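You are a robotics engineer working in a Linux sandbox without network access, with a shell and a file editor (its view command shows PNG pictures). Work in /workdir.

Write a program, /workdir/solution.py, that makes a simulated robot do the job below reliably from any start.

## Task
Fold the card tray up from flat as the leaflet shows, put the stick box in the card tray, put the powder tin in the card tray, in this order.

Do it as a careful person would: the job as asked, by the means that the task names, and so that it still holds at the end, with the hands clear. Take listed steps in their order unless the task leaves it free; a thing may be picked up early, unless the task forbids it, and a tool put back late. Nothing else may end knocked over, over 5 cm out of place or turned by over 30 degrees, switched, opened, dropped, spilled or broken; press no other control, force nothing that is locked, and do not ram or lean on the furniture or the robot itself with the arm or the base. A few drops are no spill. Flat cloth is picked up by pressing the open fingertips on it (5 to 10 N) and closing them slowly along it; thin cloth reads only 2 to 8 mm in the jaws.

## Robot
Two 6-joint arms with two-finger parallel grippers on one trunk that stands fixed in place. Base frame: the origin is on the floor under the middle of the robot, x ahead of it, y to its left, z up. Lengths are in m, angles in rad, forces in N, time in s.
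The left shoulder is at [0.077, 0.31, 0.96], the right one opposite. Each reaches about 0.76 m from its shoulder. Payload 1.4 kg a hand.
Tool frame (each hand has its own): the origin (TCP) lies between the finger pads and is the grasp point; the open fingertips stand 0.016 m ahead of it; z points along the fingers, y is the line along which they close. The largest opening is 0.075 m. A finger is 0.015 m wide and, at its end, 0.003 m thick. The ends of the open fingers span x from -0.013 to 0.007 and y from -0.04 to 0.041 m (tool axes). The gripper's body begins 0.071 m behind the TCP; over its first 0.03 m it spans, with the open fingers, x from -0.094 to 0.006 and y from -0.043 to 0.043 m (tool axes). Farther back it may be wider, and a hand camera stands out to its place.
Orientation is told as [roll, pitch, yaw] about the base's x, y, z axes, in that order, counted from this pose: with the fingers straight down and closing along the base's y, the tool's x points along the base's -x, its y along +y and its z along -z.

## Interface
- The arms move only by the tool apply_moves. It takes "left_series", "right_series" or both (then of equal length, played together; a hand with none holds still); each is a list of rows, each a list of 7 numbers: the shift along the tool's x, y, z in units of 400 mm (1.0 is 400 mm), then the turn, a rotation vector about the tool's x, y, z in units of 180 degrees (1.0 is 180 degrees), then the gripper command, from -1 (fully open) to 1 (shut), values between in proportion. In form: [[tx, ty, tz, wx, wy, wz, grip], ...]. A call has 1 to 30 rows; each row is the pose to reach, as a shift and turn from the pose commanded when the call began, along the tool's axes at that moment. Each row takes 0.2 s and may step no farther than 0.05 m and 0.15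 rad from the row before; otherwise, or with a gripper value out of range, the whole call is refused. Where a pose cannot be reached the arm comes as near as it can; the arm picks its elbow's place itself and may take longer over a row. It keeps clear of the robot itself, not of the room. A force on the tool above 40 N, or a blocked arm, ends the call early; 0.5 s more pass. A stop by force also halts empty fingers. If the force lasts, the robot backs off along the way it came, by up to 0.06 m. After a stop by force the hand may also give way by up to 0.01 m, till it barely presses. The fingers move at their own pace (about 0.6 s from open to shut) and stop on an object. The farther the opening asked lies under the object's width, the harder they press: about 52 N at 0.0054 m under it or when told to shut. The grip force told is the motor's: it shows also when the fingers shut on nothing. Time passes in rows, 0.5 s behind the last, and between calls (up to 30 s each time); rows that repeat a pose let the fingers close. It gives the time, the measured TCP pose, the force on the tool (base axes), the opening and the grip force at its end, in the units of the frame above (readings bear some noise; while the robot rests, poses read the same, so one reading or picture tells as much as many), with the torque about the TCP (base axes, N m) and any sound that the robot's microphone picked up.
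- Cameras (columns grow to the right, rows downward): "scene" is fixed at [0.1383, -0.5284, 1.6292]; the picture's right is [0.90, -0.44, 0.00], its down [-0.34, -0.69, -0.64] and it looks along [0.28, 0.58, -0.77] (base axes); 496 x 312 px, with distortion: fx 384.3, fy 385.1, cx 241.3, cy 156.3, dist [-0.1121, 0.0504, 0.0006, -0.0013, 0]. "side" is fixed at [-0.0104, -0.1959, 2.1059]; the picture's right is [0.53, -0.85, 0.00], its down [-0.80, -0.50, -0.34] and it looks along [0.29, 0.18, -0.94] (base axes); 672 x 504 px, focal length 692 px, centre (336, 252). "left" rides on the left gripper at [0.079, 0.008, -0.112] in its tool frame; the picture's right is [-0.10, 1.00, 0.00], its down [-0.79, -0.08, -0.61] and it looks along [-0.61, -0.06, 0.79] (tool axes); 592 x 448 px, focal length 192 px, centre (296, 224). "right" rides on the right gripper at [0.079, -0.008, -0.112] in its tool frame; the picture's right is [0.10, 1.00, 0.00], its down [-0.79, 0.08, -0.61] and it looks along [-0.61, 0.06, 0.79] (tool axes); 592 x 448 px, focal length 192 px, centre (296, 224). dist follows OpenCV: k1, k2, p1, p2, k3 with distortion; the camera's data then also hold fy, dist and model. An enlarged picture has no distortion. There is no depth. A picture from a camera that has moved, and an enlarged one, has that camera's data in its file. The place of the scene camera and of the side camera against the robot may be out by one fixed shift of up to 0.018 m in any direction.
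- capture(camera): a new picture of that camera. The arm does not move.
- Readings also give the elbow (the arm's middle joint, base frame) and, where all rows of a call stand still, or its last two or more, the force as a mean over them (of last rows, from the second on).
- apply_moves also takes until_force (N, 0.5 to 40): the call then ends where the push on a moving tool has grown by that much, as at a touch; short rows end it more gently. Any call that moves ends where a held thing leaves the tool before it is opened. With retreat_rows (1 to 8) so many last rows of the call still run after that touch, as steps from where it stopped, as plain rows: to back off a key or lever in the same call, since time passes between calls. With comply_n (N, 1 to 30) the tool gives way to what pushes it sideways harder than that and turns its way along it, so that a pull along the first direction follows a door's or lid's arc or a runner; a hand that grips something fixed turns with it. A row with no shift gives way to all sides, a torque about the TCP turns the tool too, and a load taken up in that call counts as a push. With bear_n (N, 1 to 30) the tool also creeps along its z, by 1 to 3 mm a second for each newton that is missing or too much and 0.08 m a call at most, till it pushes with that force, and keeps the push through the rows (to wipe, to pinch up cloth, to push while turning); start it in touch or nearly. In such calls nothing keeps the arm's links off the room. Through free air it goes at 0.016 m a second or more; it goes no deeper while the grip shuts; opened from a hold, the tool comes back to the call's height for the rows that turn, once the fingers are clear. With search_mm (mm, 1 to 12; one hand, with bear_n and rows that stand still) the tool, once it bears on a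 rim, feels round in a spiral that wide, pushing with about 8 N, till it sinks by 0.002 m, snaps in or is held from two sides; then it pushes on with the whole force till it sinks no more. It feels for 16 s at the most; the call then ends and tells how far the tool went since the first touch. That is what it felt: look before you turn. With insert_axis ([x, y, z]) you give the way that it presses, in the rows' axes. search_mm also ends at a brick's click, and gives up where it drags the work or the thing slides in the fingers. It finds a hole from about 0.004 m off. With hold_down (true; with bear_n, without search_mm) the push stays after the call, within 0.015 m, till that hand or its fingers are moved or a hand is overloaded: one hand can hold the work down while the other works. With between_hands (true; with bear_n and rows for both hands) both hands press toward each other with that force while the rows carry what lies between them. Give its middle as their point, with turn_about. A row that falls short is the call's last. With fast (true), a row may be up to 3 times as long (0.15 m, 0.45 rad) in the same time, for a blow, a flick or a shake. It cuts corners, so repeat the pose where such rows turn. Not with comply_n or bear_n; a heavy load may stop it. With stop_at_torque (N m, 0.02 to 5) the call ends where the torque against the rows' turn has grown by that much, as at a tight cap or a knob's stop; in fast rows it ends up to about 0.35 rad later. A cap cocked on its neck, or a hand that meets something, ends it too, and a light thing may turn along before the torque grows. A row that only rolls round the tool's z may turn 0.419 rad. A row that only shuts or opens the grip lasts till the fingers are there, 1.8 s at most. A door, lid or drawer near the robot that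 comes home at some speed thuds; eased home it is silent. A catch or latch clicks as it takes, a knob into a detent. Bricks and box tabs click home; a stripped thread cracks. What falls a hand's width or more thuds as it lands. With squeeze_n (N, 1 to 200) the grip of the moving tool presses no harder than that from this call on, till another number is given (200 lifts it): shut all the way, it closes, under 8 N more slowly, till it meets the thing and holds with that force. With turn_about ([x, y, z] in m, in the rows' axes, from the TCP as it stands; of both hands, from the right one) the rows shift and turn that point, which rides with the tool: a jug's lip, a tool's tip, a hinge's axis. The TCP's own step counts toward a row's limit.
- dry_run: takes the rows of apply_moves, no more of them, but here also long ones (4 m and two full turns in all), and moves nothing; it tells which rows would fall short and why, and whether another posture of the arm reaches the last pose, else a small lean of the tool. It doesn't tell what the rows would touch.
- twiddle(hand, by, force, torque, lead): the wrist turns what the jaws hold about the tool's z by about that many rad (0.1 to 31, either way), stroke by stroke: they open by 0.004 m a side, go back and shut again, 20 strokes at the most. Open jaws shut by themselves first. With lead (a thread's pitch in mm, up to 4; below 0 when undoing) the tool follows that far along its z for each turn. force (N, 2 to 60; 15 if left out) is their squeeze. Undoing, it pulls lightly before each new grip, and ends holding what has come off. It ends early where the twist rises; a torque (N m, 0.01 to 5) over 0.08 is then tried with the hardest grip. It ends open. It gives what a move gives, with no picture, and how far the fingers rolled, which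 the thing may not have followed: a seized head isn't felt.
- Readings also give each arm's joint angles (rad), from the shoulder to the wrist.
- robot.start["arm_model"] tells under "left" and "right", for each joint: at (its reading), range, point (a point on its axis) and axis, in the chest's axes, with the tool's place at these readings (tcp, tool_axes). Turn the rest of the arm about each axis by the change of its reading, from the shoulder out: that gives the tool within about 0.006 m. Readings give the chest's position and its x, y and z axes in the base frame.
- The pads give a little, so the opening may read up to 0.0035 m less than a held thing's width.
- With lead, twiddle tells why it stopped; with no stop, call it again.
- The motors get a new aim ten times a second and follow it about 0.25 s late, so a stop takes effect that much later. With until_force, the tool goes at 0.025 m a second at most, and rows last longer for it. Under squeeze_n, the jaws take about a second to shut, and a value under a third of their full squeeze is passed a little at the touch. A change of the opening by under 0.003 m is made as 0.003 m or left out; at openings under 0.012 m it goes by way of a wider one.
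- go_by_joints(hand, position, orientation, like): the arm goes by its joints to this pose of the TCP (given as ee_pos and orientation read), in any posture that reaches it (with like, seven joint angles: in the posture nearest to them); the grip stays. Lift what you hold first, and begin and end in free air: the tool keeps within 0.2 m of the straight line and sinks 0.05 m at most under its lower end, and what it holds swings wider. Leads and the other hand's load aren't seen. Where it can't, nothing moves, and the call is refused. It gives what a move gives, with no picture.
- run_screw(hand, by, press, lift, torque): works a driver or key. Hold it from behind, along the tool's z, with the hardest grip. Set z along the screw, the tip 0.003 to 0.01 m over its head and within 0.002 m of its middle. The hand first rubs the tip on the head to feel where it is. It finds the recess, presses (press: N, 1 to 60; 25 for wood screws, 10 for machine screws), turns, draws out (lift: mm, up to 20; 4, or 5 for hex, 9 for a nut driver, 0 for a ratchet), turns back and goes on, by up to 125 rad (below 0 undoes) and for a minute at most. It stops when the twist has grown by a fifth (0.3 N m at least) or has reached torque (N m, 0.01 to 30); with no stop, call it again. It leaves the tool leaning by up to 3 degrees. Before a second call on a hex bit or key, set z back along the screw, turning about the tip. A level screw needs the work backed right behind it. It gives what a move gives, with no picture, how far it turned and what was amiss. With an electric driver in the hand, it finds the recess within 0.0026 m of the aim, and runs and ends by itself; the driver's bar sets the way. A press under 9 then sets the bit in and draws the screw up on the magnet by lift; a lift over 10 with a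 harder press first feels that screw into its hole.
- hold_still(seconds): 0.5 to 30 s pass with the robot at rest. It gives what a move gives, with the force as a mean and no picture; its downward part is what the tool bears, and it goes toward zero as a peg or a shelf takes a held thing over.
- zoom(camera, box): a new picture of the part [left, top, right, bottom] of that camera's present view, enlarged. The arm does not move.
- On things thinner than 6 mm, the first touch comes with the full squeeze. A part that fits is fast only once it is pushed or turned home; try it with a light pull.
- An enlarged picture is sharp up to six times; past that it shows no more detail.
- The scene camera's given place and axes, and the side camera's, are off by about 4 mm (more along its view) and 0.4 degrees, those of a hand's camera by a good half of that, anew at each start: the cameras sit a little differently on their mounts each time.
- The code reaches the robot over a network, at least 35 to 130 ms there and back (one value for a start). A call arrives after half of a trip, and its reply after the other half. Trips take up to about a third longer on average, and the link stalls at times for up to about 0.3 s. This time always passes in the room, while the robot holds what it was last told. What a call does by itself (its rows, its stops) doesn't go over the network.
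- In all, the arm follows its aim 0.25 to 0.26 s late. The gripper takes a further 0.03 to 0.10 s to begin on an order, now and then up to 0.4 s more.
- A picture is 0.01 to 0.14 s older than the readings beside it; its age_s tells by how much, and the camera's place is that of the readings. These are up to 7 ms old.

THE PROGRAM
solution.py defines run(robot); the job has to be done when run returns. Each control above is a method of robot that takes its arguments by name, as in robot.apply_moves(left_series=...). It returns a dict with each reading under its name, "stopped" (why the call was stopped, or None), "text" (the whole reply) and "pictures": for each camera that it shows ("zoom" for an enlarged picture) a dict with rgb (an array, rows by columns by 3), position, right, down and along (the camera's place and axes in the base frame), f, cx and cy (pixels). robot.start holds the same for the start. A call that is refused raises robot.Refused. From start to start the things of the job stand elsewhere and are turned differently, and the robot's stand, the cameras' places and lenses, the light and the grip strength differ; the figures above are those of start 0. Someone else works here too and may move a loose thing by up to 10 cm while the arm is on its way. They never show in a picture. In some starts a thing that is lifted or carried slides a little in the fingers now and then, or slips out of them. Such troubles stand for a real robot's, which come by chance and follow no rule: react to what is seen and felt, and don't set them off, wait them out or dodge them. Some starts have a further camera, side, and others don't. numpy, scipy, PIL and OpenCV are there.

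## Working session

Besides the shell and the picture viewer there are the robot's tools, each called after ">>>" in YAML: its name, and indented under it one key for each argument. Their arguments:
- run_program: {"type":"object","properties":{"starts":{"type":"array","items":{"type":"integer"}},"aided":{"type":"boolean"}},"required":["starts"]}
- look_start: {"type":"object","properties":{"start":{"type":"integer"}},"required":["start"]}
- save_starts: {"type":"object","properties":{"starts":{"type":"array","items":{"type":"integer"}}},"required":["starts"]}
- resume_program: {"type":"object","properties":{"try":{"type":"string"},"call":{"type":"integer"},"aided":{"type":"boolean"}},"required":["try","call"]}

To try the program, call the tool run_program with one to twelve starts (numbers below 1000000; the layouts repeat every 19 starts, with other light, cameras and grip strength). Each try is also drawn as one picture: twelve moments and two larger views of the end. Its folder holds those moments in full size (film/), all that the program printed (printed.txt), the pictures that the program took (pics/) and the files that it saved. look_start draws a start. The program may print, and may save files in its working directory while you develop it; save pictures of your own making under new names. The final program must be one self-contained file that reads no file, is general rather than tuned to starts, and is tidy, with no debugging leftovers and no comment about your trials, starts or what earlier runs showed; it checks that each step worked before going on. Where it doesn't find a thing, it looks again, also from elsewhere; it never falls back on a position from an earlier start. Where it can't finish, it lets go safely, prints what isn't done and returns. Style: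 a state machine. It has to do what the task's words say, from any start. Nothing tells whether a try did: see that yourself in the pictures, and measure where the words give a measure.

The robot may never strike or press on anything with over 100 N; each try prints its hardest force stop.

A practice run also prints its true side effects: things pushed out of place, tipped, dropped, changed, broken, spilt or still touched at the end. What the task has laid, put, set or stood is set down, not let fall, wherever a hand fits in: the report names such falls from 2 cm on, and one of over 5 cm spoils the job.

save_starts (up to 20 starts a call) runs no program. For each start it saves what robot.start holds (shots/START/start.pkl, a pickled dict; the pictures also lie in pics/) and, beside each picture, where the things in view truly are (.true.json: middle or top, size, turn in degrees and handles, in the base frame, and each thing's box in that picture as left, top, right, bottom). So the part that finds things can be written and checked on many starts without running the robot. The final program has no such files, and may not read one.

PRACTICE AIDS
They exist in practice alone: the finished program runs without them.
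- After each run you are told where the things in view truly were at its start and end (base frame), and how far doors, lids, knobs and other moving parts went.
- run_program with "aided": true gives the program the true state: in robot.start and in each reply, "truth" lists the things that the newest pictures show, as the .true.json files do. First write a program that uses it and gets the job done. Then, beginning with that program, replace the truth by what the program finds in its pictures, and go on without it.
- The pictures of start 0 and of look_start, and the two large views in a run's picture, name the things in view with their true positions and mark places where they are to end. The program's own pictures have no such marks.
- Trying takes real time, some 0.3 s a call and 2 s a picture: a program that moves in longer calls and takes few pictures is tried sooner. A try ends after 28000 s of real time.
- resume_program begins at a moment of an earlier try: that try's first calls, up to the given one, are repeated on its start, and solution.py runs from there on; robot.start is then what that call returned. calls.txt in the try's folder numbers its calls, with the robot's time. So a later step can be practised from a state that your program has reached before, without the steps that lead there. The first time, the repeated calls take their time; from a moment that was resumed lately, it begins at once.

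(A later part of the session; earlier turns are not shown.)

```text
Not done: the tray is not folded; the stick box is not in the tray; the powder tin is not in the tray

start 51: the program ran to its end; ended at 1265 s after 510 calls; force stops 0; side effects: none; picture: runs/076_start51/film.png
truly, at the start (base frame, m): card tray middle [0.448, -0.073, 0.737], turned 77.0 degrees; stick box middle [0.435, 0.258, 0.747], turned 64.0 degrees; card tray inside top [0.445, -0.072, 0.739], turned 77.0 degrees; powder tin middle [0.358, -0.329, 0.758], turned 178.0 degrees; card tray left back ear middle [0.327, -0.183, 0.737], turned to 0.0 degrees (shut 90.0, open 0.0); card tray left wall top middle [0.411, -0.238, 0.737], turned to 0.0 degrees (shut 90.0, open 0.0); card tray left inner wall middle [0.404, -0.269, 0.737], turned to 0.0 degrees (shut 90.0, open 0.0); card tray left outer wall middle [0.418, -0.207, 0.737], turned to 0.0 degrees (shut 90.0, open 0.0); card tray back wall middle [0.355, -0.051, 0.737], turned to 0.0 degrees (shut 90.0, open 0.0); card tray left front ear middle [0.511, -0.225, 0.737], turned to 0.0 degrees (shut 90.0, open 0.0); card tray front wall middle [0.542, -0.094, 0.737], turned to 0.0 degrees (shut 90.0, open 0.0); card tray right back ear middle [0.386, 0.08, 0.737], turned to 0.0 degrees (shut 90.0, open 0.0); card tray right outer wall middle [0.479, 0.062, 0.737], turned to 0.0 degrees (shut 90.0, open 0.0); card tray right inner wall middle [0.493, 0.124, 0.737], turned to 0.0 degrees (shut 90.0, open 0.0); card tray right wall top middle [0.486, 0.093, 0.737], turned to 0.0 degrees (shut 90.0, open 0.0); card tray right front ear middle [0.57, 0.038, 0.737], turned to 0.0 degrees (shut 90.0, open 0.0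)
truly, at the end (base frame, m): card tray middle [0.38, -0.023, 0.737], turned 81.0 degrees; stick box middle [0.381, 0.005, 0.75], turned -98.0 degrees; card tray inside top [0.376, -0.023, 0.739], turned 81.0 degrees; powder tin middle [0.368, -0.084, 0.761], turned -100.0 degrees; card tray left wall top middle [0.365, -0.127, 0.795], turned to 88.3 degrees (shut 90.0, open 0.0); card tray left back ear middle [0.329, -0.122, 0.765], turned to 89.6 degrees (shut 90.0, open 0.0); card tray left outer wall middle [0.364, -0.13, 0.766], turned to 89.5 degrees (shut 90.0, open 0.0); card tray left inner wall middle [0.365, -0.123, 0.767], turned to 91.0 degrees (shut 90.0, open 0.0); card tray left front ear middle [0.401, -0.133, 0.765], turned to 89.6 degrees (shut 90.0, open 0.0); card tray right wall top middle [0.396, 0.081, 0.795], turned to 88.2 degrees (shut 90.0, open 0.0); card tray right back ear middle [0.36, 0.086, 0.765], turned to 89.6 degrees (shut 90.0, open 0.0); card tray right outer wall middle [0.397, 0.084, 0.766], turned to 89.5 degrees (shut 90.0, open 0.0); card tray right inner wall middle [0.396, 0.077, 0.767], turned to 91.0 degrees (shut 90.0, open 0.0); card tray right front ear middle [0.433, 0.075, 0.765], turned to 89.6 degrees (shut 90.0, open 0.0); card tray back wall middle [0.315, -0.013, 0.766], turned to 90.1 degrees (shut 90.0, open 0.0); card tray front wall middle [0.446, -0.033, 0.766], turned to 89.4 degrees (shut 90.0, open 0.0)
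truly, parts that move: card tray left back ear turns from 90 (shut) to 0 (open) degrees: 0 at the start, -20.6 to 155.6 on the way, 89.6 at the end; card tray left wall top turns from 90 (shut) to 0 (open) degrees: 0 at the start, -0.6 to 88.4 on the way, 88.3 at the end; card tray left inner wall turns from 90 (shut) to 0 (open) degrees: 0 at the start, -0.4 to 111.8 on the way, 91 at the end; card tray left outer wall turns from 90 (shut) to 0 (open) degrees: 0 at the start, -1.9 to 90.5 on the way, 89.5 at the end; card tray back wall turns from 90 (shut) to 0 (open) degrees: 0 at the start, 0 to 143.7 on the way, 90.1 at the end; card tray left front ear turns from 90 (shut) to 0 (open) degrees: 0 at the start, -2.2 to 150.2 on the way, 89.6 at the end; card tray front wall turns from 90 (shut) to 0 (open) degrees: 0 at the start, 0 to 135.4 on the way, 89.4 at the end; card tray right back ear turns from 90 (shut) to 0 (open) degrees: 0 at the start, -20.6 to 149.2 on the way, 89.6 at the end
Done.

start 53: the program ran to its end; ended at 602 s after 211 calls; force stops 0; side effects: none; picture: runs/076_start53/film.png
truly, at the start (base frame, m): card tray middle [0.5, -0.036, 0.732], turned 75.0 degrees; stick box middle [0.578, 0.269, 0.741], turned 160.0 degrees; card tray inside top [0.496, -0.035, 0.733], turned 75.0 degrees; powder tin middle [0.489, -0.307, 0.752], turned 102.0 degrees; card tray left inner wall middle [0.447, -0.231, 0.732], turned to 0.0 degrees (shut 90.0, open 0.0); card tray left wall top middle [0.455, -0.2, 0.732], turned to 0.0 degrees (shut 90.0, open 0.0); card tray left back ear middle [0.373, -0.141, 0.732], turned to 0.0 degrees (shut 90.0, open 0.0); card tray left outer wall middle [0.464, -0.169, 0.732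], turned to 0.0 degrees (shut 90.0, open 0.0); card tray left front ear middle [0.555, -0.191, 0.732], turned to 0.0 degrees (shut 90.0, open 0.0); card tray back wall middle [0.407, -0.011, 0.732], turned to 0.0 degrees (shut 90.0, open 0.0); card tray front wall middle [0.592, -0.061, 0.732], turned to 0.0 degrees (shut 90.0, open 0.0); card tray right back ear middle [0.444, 0.119, 0.732], turned to 0.0 degrees (shut 90.0, open 0.0); card tray right outer wall middle [0.536, 0.097, 0.732], turned to 0.0 degrees (shut 90.0, open 0.0); card tray right front ear middle [0.626, 0.069, 0.732], turned to 0.0 degrees (shut 90.0, open 0.0); card tray right wall top middle [0.544, 0.128, 0.732], turned to 0.0 degrees (shut 90.0, open 0.0)
truly, at the end (base frame, m): card tray middle [0.384, 0.002, 0.732], turned 101.0 degrees; stick box middle [0.578, 0.269, 0.741], turned 160.0 degrees; card tray inside top [0.38, 0.001, 0.733], turned 101.0 degrees; powder tin middle [0.489, -0.307, 0.752], turned 102.0 degrees; card tray right front ear middle [0.447, 0.152, 0.746], turned to -0.5 degrees (shut 90.0, open 0.0); card tray front wall middle [0.474, 0.02, 0.747], turned to 32.2 degrees (shut 90.0, open 0.0); card tray right outer wall middle [0.358, 0.137, 0.732], turned to 0.0 degrees (shut 90.0, open 0.0); card tray right wall top middle [0.352, 0.169, 0.732], turned to -0.0 degrees (shut 90.0, open 0.0); card tray right inner wall middle [0.346, 0.2, 0.732], turned to -0.0 degrees (shut 90.0, open 0.0); card tray right back ear middle [0.288, 0.12, 0.759], turned to -6.8 degrees (shut 90.0, open 0.0); card tray back wall middle [0.317, -0.011, 0.761], turned to 85.2 degrees (shut 90.0, open 0.0); card tray left back ear middle [0.366, -0.108, 0.762], turned to 90.7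 degrees (shut 90.0, open 0.0); card tray left front ear middle [0.498, -0.113, 0.747], turned to 0.0 degrees (shut 90.0, open 0.0); card tray left outer wall middle [0.411, -0.133, 0.732], turned to 0.0 degrees (shut 90.0, open 0.0); card tray left wall top middle [0.417, -0.165, 0.732], turned to 0.0 degrees (shut 90.0, open 0.0); card tray left inner wall middle [0.423, -0.196, 0.732], turned to -0.0 degrees (shut 90.0, open 0.0)
truly, parts that move: card tray left inner wall turns from 90 (shut) to 0 (open) degrees: 0 at the start, 0 to 0 on the way, -0 at the end; card tray left wall top turns from 90 (shut) to 0 (open) degrees: 0 at the start, 0 to 0 on the way, 0 at the end; card tray left back ear turns from 90 (shut) to 0 (open) degrees: 0 at the start, -18.2 to 152.2 on the way, 90.7 at the end; card tray left outer wall turns from 90 (shut) to 0 (open) degrees: 0 at the start, 0 to 1.7 on the way, 0 at the end; card tray left front ear turns from 90 (shut) to 0 (open) degrees: 0 at the start, 0 to 0 on the way, 0 at the end; card tray back wall turns from 90 (shut) to 0 (open) degrees: 0 at the start, 0 to 142.8 on the way, 85.2 at the end; card tray front wall turns from 90 (shut) to 0 (open) degrees: 0 at the start, 0 to 59.2 on the way, 32.2 at the end; card tray right back ear turns from 90 (shut) to 0 (open) degrees: 0 at the start, -18.2 to 0 on the way, -6.8 at the end
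fold_wall: the left camera does not find the tray
fold_wall: the left camera does not find the tray
fold_ear: the fingers missed the wall

start 54: the program ran to its end; ended at 1333 s after 520 calls; force stops 0; side effects: none; picture: runs/076_start54/film.png
truly, at the start (base frame, m): card tray middle [0.376, 0.059, 0.731], turned -70.0 degrees; stick box middle [0.294, 0.352, 0.741], turned 146.0 degrees; card tray inside top [0.379, 0.06, 0.733], turned -70.0 degrees; powder tin middle [0.504, -0.207, 0.752], turned -92.0 degrees; card tray left wall top middle [0.319, 0.219, 0.731], turned to 0.0 degrees (shut 90.0, open 0.0); card tray left inner wall middle [0.308, 0.249, 0.731], turned to 0.0 degrees (shut 90.0, open 0.0); card tray left outer wall middle [0.329, 0.189, 0.731], turned to 0.0 degrees (shut 90.0, open 0.0); card tray left back ear middle [0.419, 0.217, 0.731], turned to 0.0 degrees (shut 90.0, open 0.0); card tray right front ear middle [0.332, -0.1, 0.731], turned to 0.0 degrees (shut 90.0, open 0.0); card tray front wall middle [0.285, 0.027, 0.731], turned to 0.0 degrees (shut 90.0, open 0.0); card tray left front ear middle [0.242, 0.154, 0.731], turned to 0.0 degrees (shut 90.0, open 0.0); card tray right outer wall middle [0.422, -0.071, 0.731], turned to 0.0 degrees (shut 90.0, open 0.0); card tray right wall top middle [0.433, -0.101, 0.731], turned to 0.0 degrees (shut 90.0, open 0.0); card tray back wall middle [0.466, 0.091, 0.731], turned to 0.0 degrees (shut 90.0, open 0.0); card tray right inner wall middle [0.443, -0.131, 0.731], turned to 0.0 degrees (shut 90.0, open 0.0); leaflet middle [0.62, 0.127, 0.863], turned -80.0 degrees
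truly, at the end (base frame, m): card tray middle [0.357, -0.017, 0.731], turned -89.0 degrees; stick box middle [0.352, 0.01, 0.744], turned 91.0 degrees; card tray inside top [0.361, -0.017, 0.733], turned -89.0 degrees; powder tin middle [0.355, -0.081, 0.755], turned -31.0 degrees; card tray right wall top middle [0.359, -0.122, 0.79], turned to 87.9 degrees (shut 90.0, open 0.0); card tray right outer wall middle [0.359, -0.125, 0.761], turned to 89.5 degrees (shut 90.0, open 0.0); card tray right inner wall middle [0.359, -0.118, 0.761], turned to 91.4 degrees (shut 90.0, open 0.0); card tray left wall top middle [0.356, 0.089, 0.79], turned to 87.8 degrees (shut 90.0, open 0.0); card tray right back ear middle [0.396, -0.121, 0.759], turned to 89.6 degrees (shut 90.0, open 0.0); card tray left front ear middle [0.319, 0.088, 0.76], turned to 89.6 degrees (shut 90.0, open 0.0); card tray left outer wall middle [0.356, 0.092, 0.761], turned to 89.5 degrees (shut 90.0, open 0.0); card tray left inner wall middle [0.356, 0.085, 0.761], turned to 91.5 degrees (shut 90.0, open 0.0); card tray left back ear middle [0.393, 0.089, 0.759], turned to 89.6 degrees (shut 90.0, open 0.0); card tray front wall middle [0.291, -0.018, 0.761], turned to 89.4 degrees (shut 90.0, open 0.0); card tray back wall middle [0.424, -0.016, 0.761], turned to 89.7 degrees (shut 90.0, open 0.0); leaflet middle [0.62, 0.127, 0.863], turned -80.0 degrees
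truly, parts that move: card tray left wall top turns from 90 (shut) to 0 (open) degrees: 0 at the start, 0 to 99.6 on the way, 87.8 at the end; card tray left inner wall turns from 90 (shut) to 0 (open) degrees: 0 at the start, 0 to 106.6 on the way, 91.5 at the end; card tray left outer wall turns from 90 (shut) to 0 (open) degrees: 0 at the start, 0 to 90.5 on the way, 89.5 at the end; card tray left back ear turns from 90 (shut) to 0 (open) degrees: 0 at the start, -75.6 to 149.5 on the way, 89.6 at the end; card tray right front ear turns from 90 (shut) to 0 (open) degrees: 0 at the start, -30.7 to 154 on the way, 89.6 at the end; card tray front wall turns from 90 (shut) to 0 (open) degrees: 0 at the start, 0 to 147.6 on the way, 89.4 at the end; card tray left front ear turns from 90 (shut) to 0 (open) degrees: 0 at the start, -30.7 to 152 on the way, 89.6 at the end; card tray right outer wall turns from 90 (shut) to 0 (open) degrees: 0 at the start, -0.2 to 90.8 on the way, 89.5 at the end
Done.

start 55: the program ran to its end; ended at 1184 s after 450 calls; force stops 0; side effects: none; picture: runs/076_start55/film.png
truly, at the start (base frame, m): card tray middle [0.314, -0.12, 0.749], turned 104.0 degrees; stick box middle [0.356, 0.235, 0.758], turned -49.0 degrees; card tray inside top [0.31, -0.121, 0.75], turned 104.0 degrees; powder tin middle [0.527, -0.254, 0.769], turned 135.0 degrees; card tray right wall top middle [0.274, 0.045, 0.749], turned to 0.0 degrees (shut 90.0, open 0.0); card tray right inner wall middle [0.267, 0.076, 0.749], turned to 0.0 degrees (shut 90.0, open 0.0); card tray right outer wall middle [0.282, 0.014, 0.749], turned to 0.0 degrees (shut 90.0, open 0.0); card tray right front ear middle [0.374, 0.033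, 0.749], turned to 0.0 degrees (shut 90.0, open 0.0); card tray right back ear middle [0.191, -0.011, 0.749], turned to 0.0 degrees (shut 90.0, open 0.0); card tray front wall middle [0.407, -0.098, 0.749], turned to 0.0 degrees (shut 90.0, open 0.0); card tray back wall middle [0.221, -0.142, 0.749], turned to 0.0 degrees (shut 90.0, open 0.0); card tray left inner wall middle [0.361, -0.316, 0.749], turned to 0.0 degrees (shut 90.0, open 0.0); card tray left back ear middle [0.254, -0.273, 0.749], turned to 0.0 degrees (shut 90.0, open 0.0); card tray left wall top middle [0.354, -0.285, 0.749], turned to 0.0 degrees (shut 90.0, open 0.0); card tray left outer wall middle [0.346, -0.254, 0.749], turned to 0.0 degrees (shut 90.0, open 0.0); leaflet middle [0.644, 0.031, 0.88], turned -83.0 degrees
truly, at the end (base frame, m): card tray middle [0.37, -0.014, 0.749], turned 89.0 degrees; stick box middle [0.281, 0.266, 0.758], turned 25.0 degrees; card tray inside top [0.366, -0.014, 0.75], turned 89.0 degrees; powder tin middle [0.527, -0.254, 0.769], turned 135.0 degrees; card tray left inner wall middle [0.367, -0.215, 0.749], turned to 0.0 degrees (shut 90.0, open 0.0); card tray left back ear middle [0.294, -0.147, 0.776], turned to -13.2 degrees (shut 90.0, open 0.0); card tray right inner wall middle [0.372, 0.188, 0.749], turned to -0.0 degrees (shut 90.0, open 0.0); card tray left wall top middle [0.368, -0.184, 0.749], turned to -0.0 degrees (shut 90.0, open 0.0); card tray right back ear middle [0.297, 0.121, 0.776], turned to -13.0 degrees (shut 90.0, open 0.0); card tray right wall top middle [0.371, 0.156, 0.749], turned to 0.0 degrees (shut 90.0, open 0.0); card tray left outer wall middle [0.368, -0.151, 0.749], turned to 0.0 degrees (shut 90.0, open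 0.0); card tray right outer wall middle [0.371, 0.124, 0.749], turned to 0.1 degrees (shut 90.0, open 0.0); card tray left front ear middle [0.452, -0.149, 0.77], turned to -0.0 degrees (shut 90.0, open 0.0); card tray right front ear middle [0.455, 0.12, 0.77], turned to -0.0 degrees (shut 90.0, open 0.0); card tray back wall middle [0.302, -0.013, 0.778], turned to 87.6 degrees (shut 90.0, open 0.0); card tray front wall middle [0.455, -0.015, 0.771], turned to 50.1 degrees (shut 90.0, open 0.0)
truly, parts that move: card tray right wall top turns from 90 (shut) to 0 (open) degrees: 0 at the start, 0 to 0.1 on the way, 0 at the end; card tray right inner wall turns from 90 (shut) to 0 (open) degrees: 0 at the start, 0 to 0 on the way, -0 at the end; card tray right outer wall turns from 90 (shut) to 0 (open) degrees: 0 at the start, 0 to 3.4 on the way, 0.1 at the end; card tray right front ear turns from 90 (shut) to 0 (open) degrees: 0 at the start, 0 to 0 on the way, -0 at the end; card tray right back ear turns from 90 (shut) to 0 (open) degrees: 0 at the start, -27.9 to 0.3 on the way, -13 at the end; card tray front wall turns from 90 (shut) to 0 (open) degrees: 0 at the start, 0 to 86.7 on the way, 50.1 at the end; card tray back wall turns from 90 (shut) to 0 (open) degrees: 0 at the start, 0 to 146.8 on the way, 87.6 at the end; card tray left inner wall turns from 90 (shut) to 0 (open) degrees: 0 at the start, 0 to 0 on the way, 0 at the end
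Not done: the tray is not folded; the stick box is not in the tray; the powder tin is not in the tray

start 56: the program ran to its end; ended at 1709 s after 609 calls; force stops 0; side effects: none; picture: runs/076_start56/film.png
truly, at the start (base frame, m): card tray middle [0.442, -0.017, 0.738], turned -120.0 degrees; stick box middle [0.511, 0.29, 0.748], turned 17.0 degrees; card tray inside top [0.445, -0.019, 0.74], turned -120.0 degrees; powder tin middle [0.518, -0.286, 0.759], turned 52.0 degrees; card tray right inner wall middle [0.341, -0.192, 0.738], turned to 0.0 degrees (shut 90.0, open 0.0); card tray right wall top middle [0.357, -0.164, 0.738], turned to 0.0 degrees (shut 90.0, open 0.0); card tray left front ear middle [0.428, 0.147, 0.738], turned to 0.0 degrees (shut 90.0, open 0.0); card tray right back ear middle [0.456, -0.181, 0.738], turned to 0.0 degrees (shut 90.0, open 0.0); card tray right outer wall middle [0.373, -0.136, 0.738], turned to 0.0 degrees (shut 90.0, open 0.0)
truly, at the end (base frame, m): card tray middle [0.365, -0.008, 0.738], turned -92.0 degrees; stick box middle [0.507, 0.287, 0.748], turned 17.0 degrees; card tray inside top [0.369, -0.009, 0.74], turned -92.0 degrees; powder tin middle [0.518, -0.286, 0.759], turned 52.0 degrees; card tray left back ear middle [0.405, 0.096, 0.766], turned to 89.6 degrees (shut 90.0, open 0.0); card tray left outer wall middle [0.368, 0.1, 0.768], turned to 89.5 degrees (shut 90.0, open 0.0); card tray left wall top middle [0.368, 0.097, 0.796], turned to 90.4 degrees (shut 90.0, open 0.0); card tray left inner wall middle [0.368, 0.093, 0.768], turned to 88.9 degrees (shut 90.0, open 0.0); card tray left front ear middle [0.331, 0.098, 0.766], turned to 89.6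 degrees (shut 90.0, open 0.0); card tray right wall top middle [0.362, -0.114, 0.797], turned to 87.2 degrees (shut 90.0, open 0.0); card tray right front ear middle [0.325, -0.112, 0.766], turned to 89.6 degrees (shut 90.0, open 0.0); card tray right outer wall middle [0.362, -0.117, 0.768], turned to 89.5 degrees (shut 90.0, open 0.0); card tray right inner wall middle [0.363, -0.11, 0.768], turned to 92.0 degrees (shut 90.0, open 0.0); card tray back wall middle [0.432, -0.01, 0.767], turned to 89.5 degrees (shut 90.0, open 0.0); card tray right back ear middle [0.399, -0.114, 0.766], turned to 89.6 degrees (shut 90.0, open 0.0); card tray front wall middle [0.299, -0.007, 0.767], turned to 89.4 degrees (shut 90.0, open 0.0)
truly, parts that move: card tray right inner wall turns from 90 (shut) to 0 (open) degrees: 0 at the start, 0 to 106.4 on the way, 92 at the end; card tray right wall top turns from 90 (shut) to 0 (open) degrees: 0 at the start, 0 to 99.6 on the way, 87.2 at the end; card tray left front ear turns from 90 (shut) to 0 (open) degrees: 0 at the start, -70.7 to 153.8 on the way, 89.6 at the end; card tray right back ear turns from 90 (shut) to 0 (open) degrees: 0 at the start, -11.6 to 153.3 on the way, 89.6 at the end; card tray right outer wall turns from 90 (shut) to 0 (open) degrees: 0 at the start, 0 to 90.5 on the way, 89.5 at the end; card tray front wall turns from 90 (shut) to 0 (open) degrees: 0 at the start, 0 to 158.5 on the way, 89.4 at the end; card tray left outer wall turns from 90 (shut) to 0 (open) degrees: 0 at the start, 0 to 90.5 on the way, 89.5 at the end; card tray right front ear turns from 90 (shut) to 0 (open) degrees: 0 at the start, -70.7 to 152.2 on the way, 89.6 at the end
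fold_ear: the fingers missed the wall
fold_ear: the fingers missed the wall
fold_ear: the fingers missed the wall
```

```bash
cd /workdir && cp -r src dev/src_076; for s in 49 55; do echo == $s; grep -v "^ " runs/076_start$s/out.txt | grep -v move_tray | cut -c1-150 | sed -n '4,9p'; done;  echo == 53; cut -c1-170 runs/076_start53/out.txt | head -20
```

```text
== 49
26 slide_blank room 4 l [-100 -79]30[0 0] | W 0 0 @[380 31] 28 
38 crease_walls room 20 l [-50 135]10[-12 4] pin [0 -91]3[13 -23] | W 26 46 @[389 27] 3 
90 fold_wall -1 room 20 r [55 -131]180[0 -10] pin [-80 0]89[-12 7] | W 42 46 @[396 27] 6 
108 fold_wall -1 room 18 l [-80 -122]0[0 -10] pin [50 0]90[37 0] | W 52 46 @[405 24] 1 ERR w-=65/52 tray[-2 -10 0]
130 fold_wall -1 room 18 l [-80 -103]0[0 -10] pin [50 0]90[37 0] | W 88 46 L e -13 0 R e -13 0 @[405 24] 1 
155 fold_wall 1 room 18 l [-80 124]0[-15 0] pin [50 -20]87[23 -13] | W 87 51 L e -13 0 R e -13 0 @[374 23] 18 ERR w+=63/51
== 55
82 fold_wall -1 room 20 l [-80 -134]0[0 -10] pin [50 0]91[12 7] | W 46 47 @[379 -14] 2 
103 fold_wall -1 room 18 r [80 -120]180[0 -10] pin [-50 0]90[-37 0] | W 88 46 L e -13 0 R e -13 0 @[382 -13] 4 ERR w+=57/46
125 fold_wall 1 room 19 l [-55 110]0[-15 10] pin [50 -20]60[23 -13] | W 87 48 L e -13 0 R e -13 0 @[364 -11] 15 ERR w+=69/48
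181 fold_wall 1 room 18 l [-55 109]0[-15 10] pin [50 -20]60[23 -13] | W 87 49 L e -13 0 R e -13 0 @[355 -6] 12 
234 fold_wall 1 room 19 l [-55 118]0[-15 10] pin [50 -20]60[23 -13] | W 87 50 L e -13 0 R e -13 0 @[356 -9] 10 ERR w+=69/50
287 fold_wall 1 room 19 l [-55 116]0[-15 10] pin [50 -20]60[23 -13] | W 87 50 L e -13 0 R e -13 0 @[356 -6] 11 ERR w+=68/50
== 53
0 survey | W 0 0 @[500 -36] -15 
8 crease_walls room 19 l [-75 -135]-11[-23 -6] pin [-20 91]-143[37 0] | W 45 20 @[397 -3] -2 
62 fold_wall -1 room 18 r [80 -120]180[0 -10] pin [-50 0]117[-23 13] | W 85 20 L e -7 0 R e -7 0 @[403 -2] 1 
 101 l ERR w+=71/32
80 fold_wall 1 room 20 l [-55 138]0[-15 0] pin [80 -20]60[12 -7] | W 85 32 L e -7 0 R e -7 0 @[385 1] 11 ERR w+=71/32
103 fold_wall 1 room 20 l [-55 97]0[-15 10] pin [50 -20]60[23 -13] TROUBLE 115 the left camera does not find the tray | W 85 32 L e -7 0 R e -7 0 @[386 2] 11
115 recover | W 85 32 L e -7 0 R e -7 0 @[386 2] 11 ERR w+=78/32
133 fold_ear 1 -1 room 18 r [149 -91]-173[28 -22] pin [-50 -68]-2[-24 -4] | W 86 32 L e -7 0 R e 91 0 @[384 2] 11 ERR w+=69/32
153 fold_wall 1 room 17 l [-80 99]0[-15 10] pin [50 -20]59[0 -14] TROUBLE 167 the left camera does not find the tray | W 85 32 L e -7 0 R e 91 0 @[384 2] 11
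167 recover | W 85 32 L e -7 0 R e 91 0 @[384 2] 11 ERR w+=77/32
185 fold_ear 1 1 room 20 r [140 100]180[29 0] pin [-70 68]1[-12 4] TROUBLE 190 the fingers missed the wall | W 85 32 L e -7 0 R e 91 0 @[384 2] 11
190 recover | W 85 32 L e -7 0 R e 91 0 @[384 2] 11 ERR w+=76/32
206 fold_ear 1 1 room 20 r [139 102]180[29 0] pin [-70 68]1[-12 4] TROUBLE 211 the fingers missed the wall | W 85 32 L e -7 0 R e 91 0 @[384 2] 11
END 211 sim 602 real 750 cpu 99
```

```bash
cd /workdir && wc src/*.py && ls runs | tail -30
```

```text
  340  2078 15184 src/a_geom.py
  483  3982 27666 src/c_plan.py
  465  3365 26319 src/d_sight.py
  428  2067 20261 src/e_job.py
  109   589  6948 src/y_truth.py
 1825 12081 96378 total
071_start11
071_start17
071_start2
071_start3
071_start6
071_start9
072_start3
073_start2
073_start3
073_start9
074_start1
074_start10
074_start11
074_start17
074_start2
074_start3
074_start6
074_start7
075_start1
076_start39
076_start40
076_start44
076_start47
076_start48
076_start49
076_start51
076_start53
076_start54
076_start55
076_start56
```

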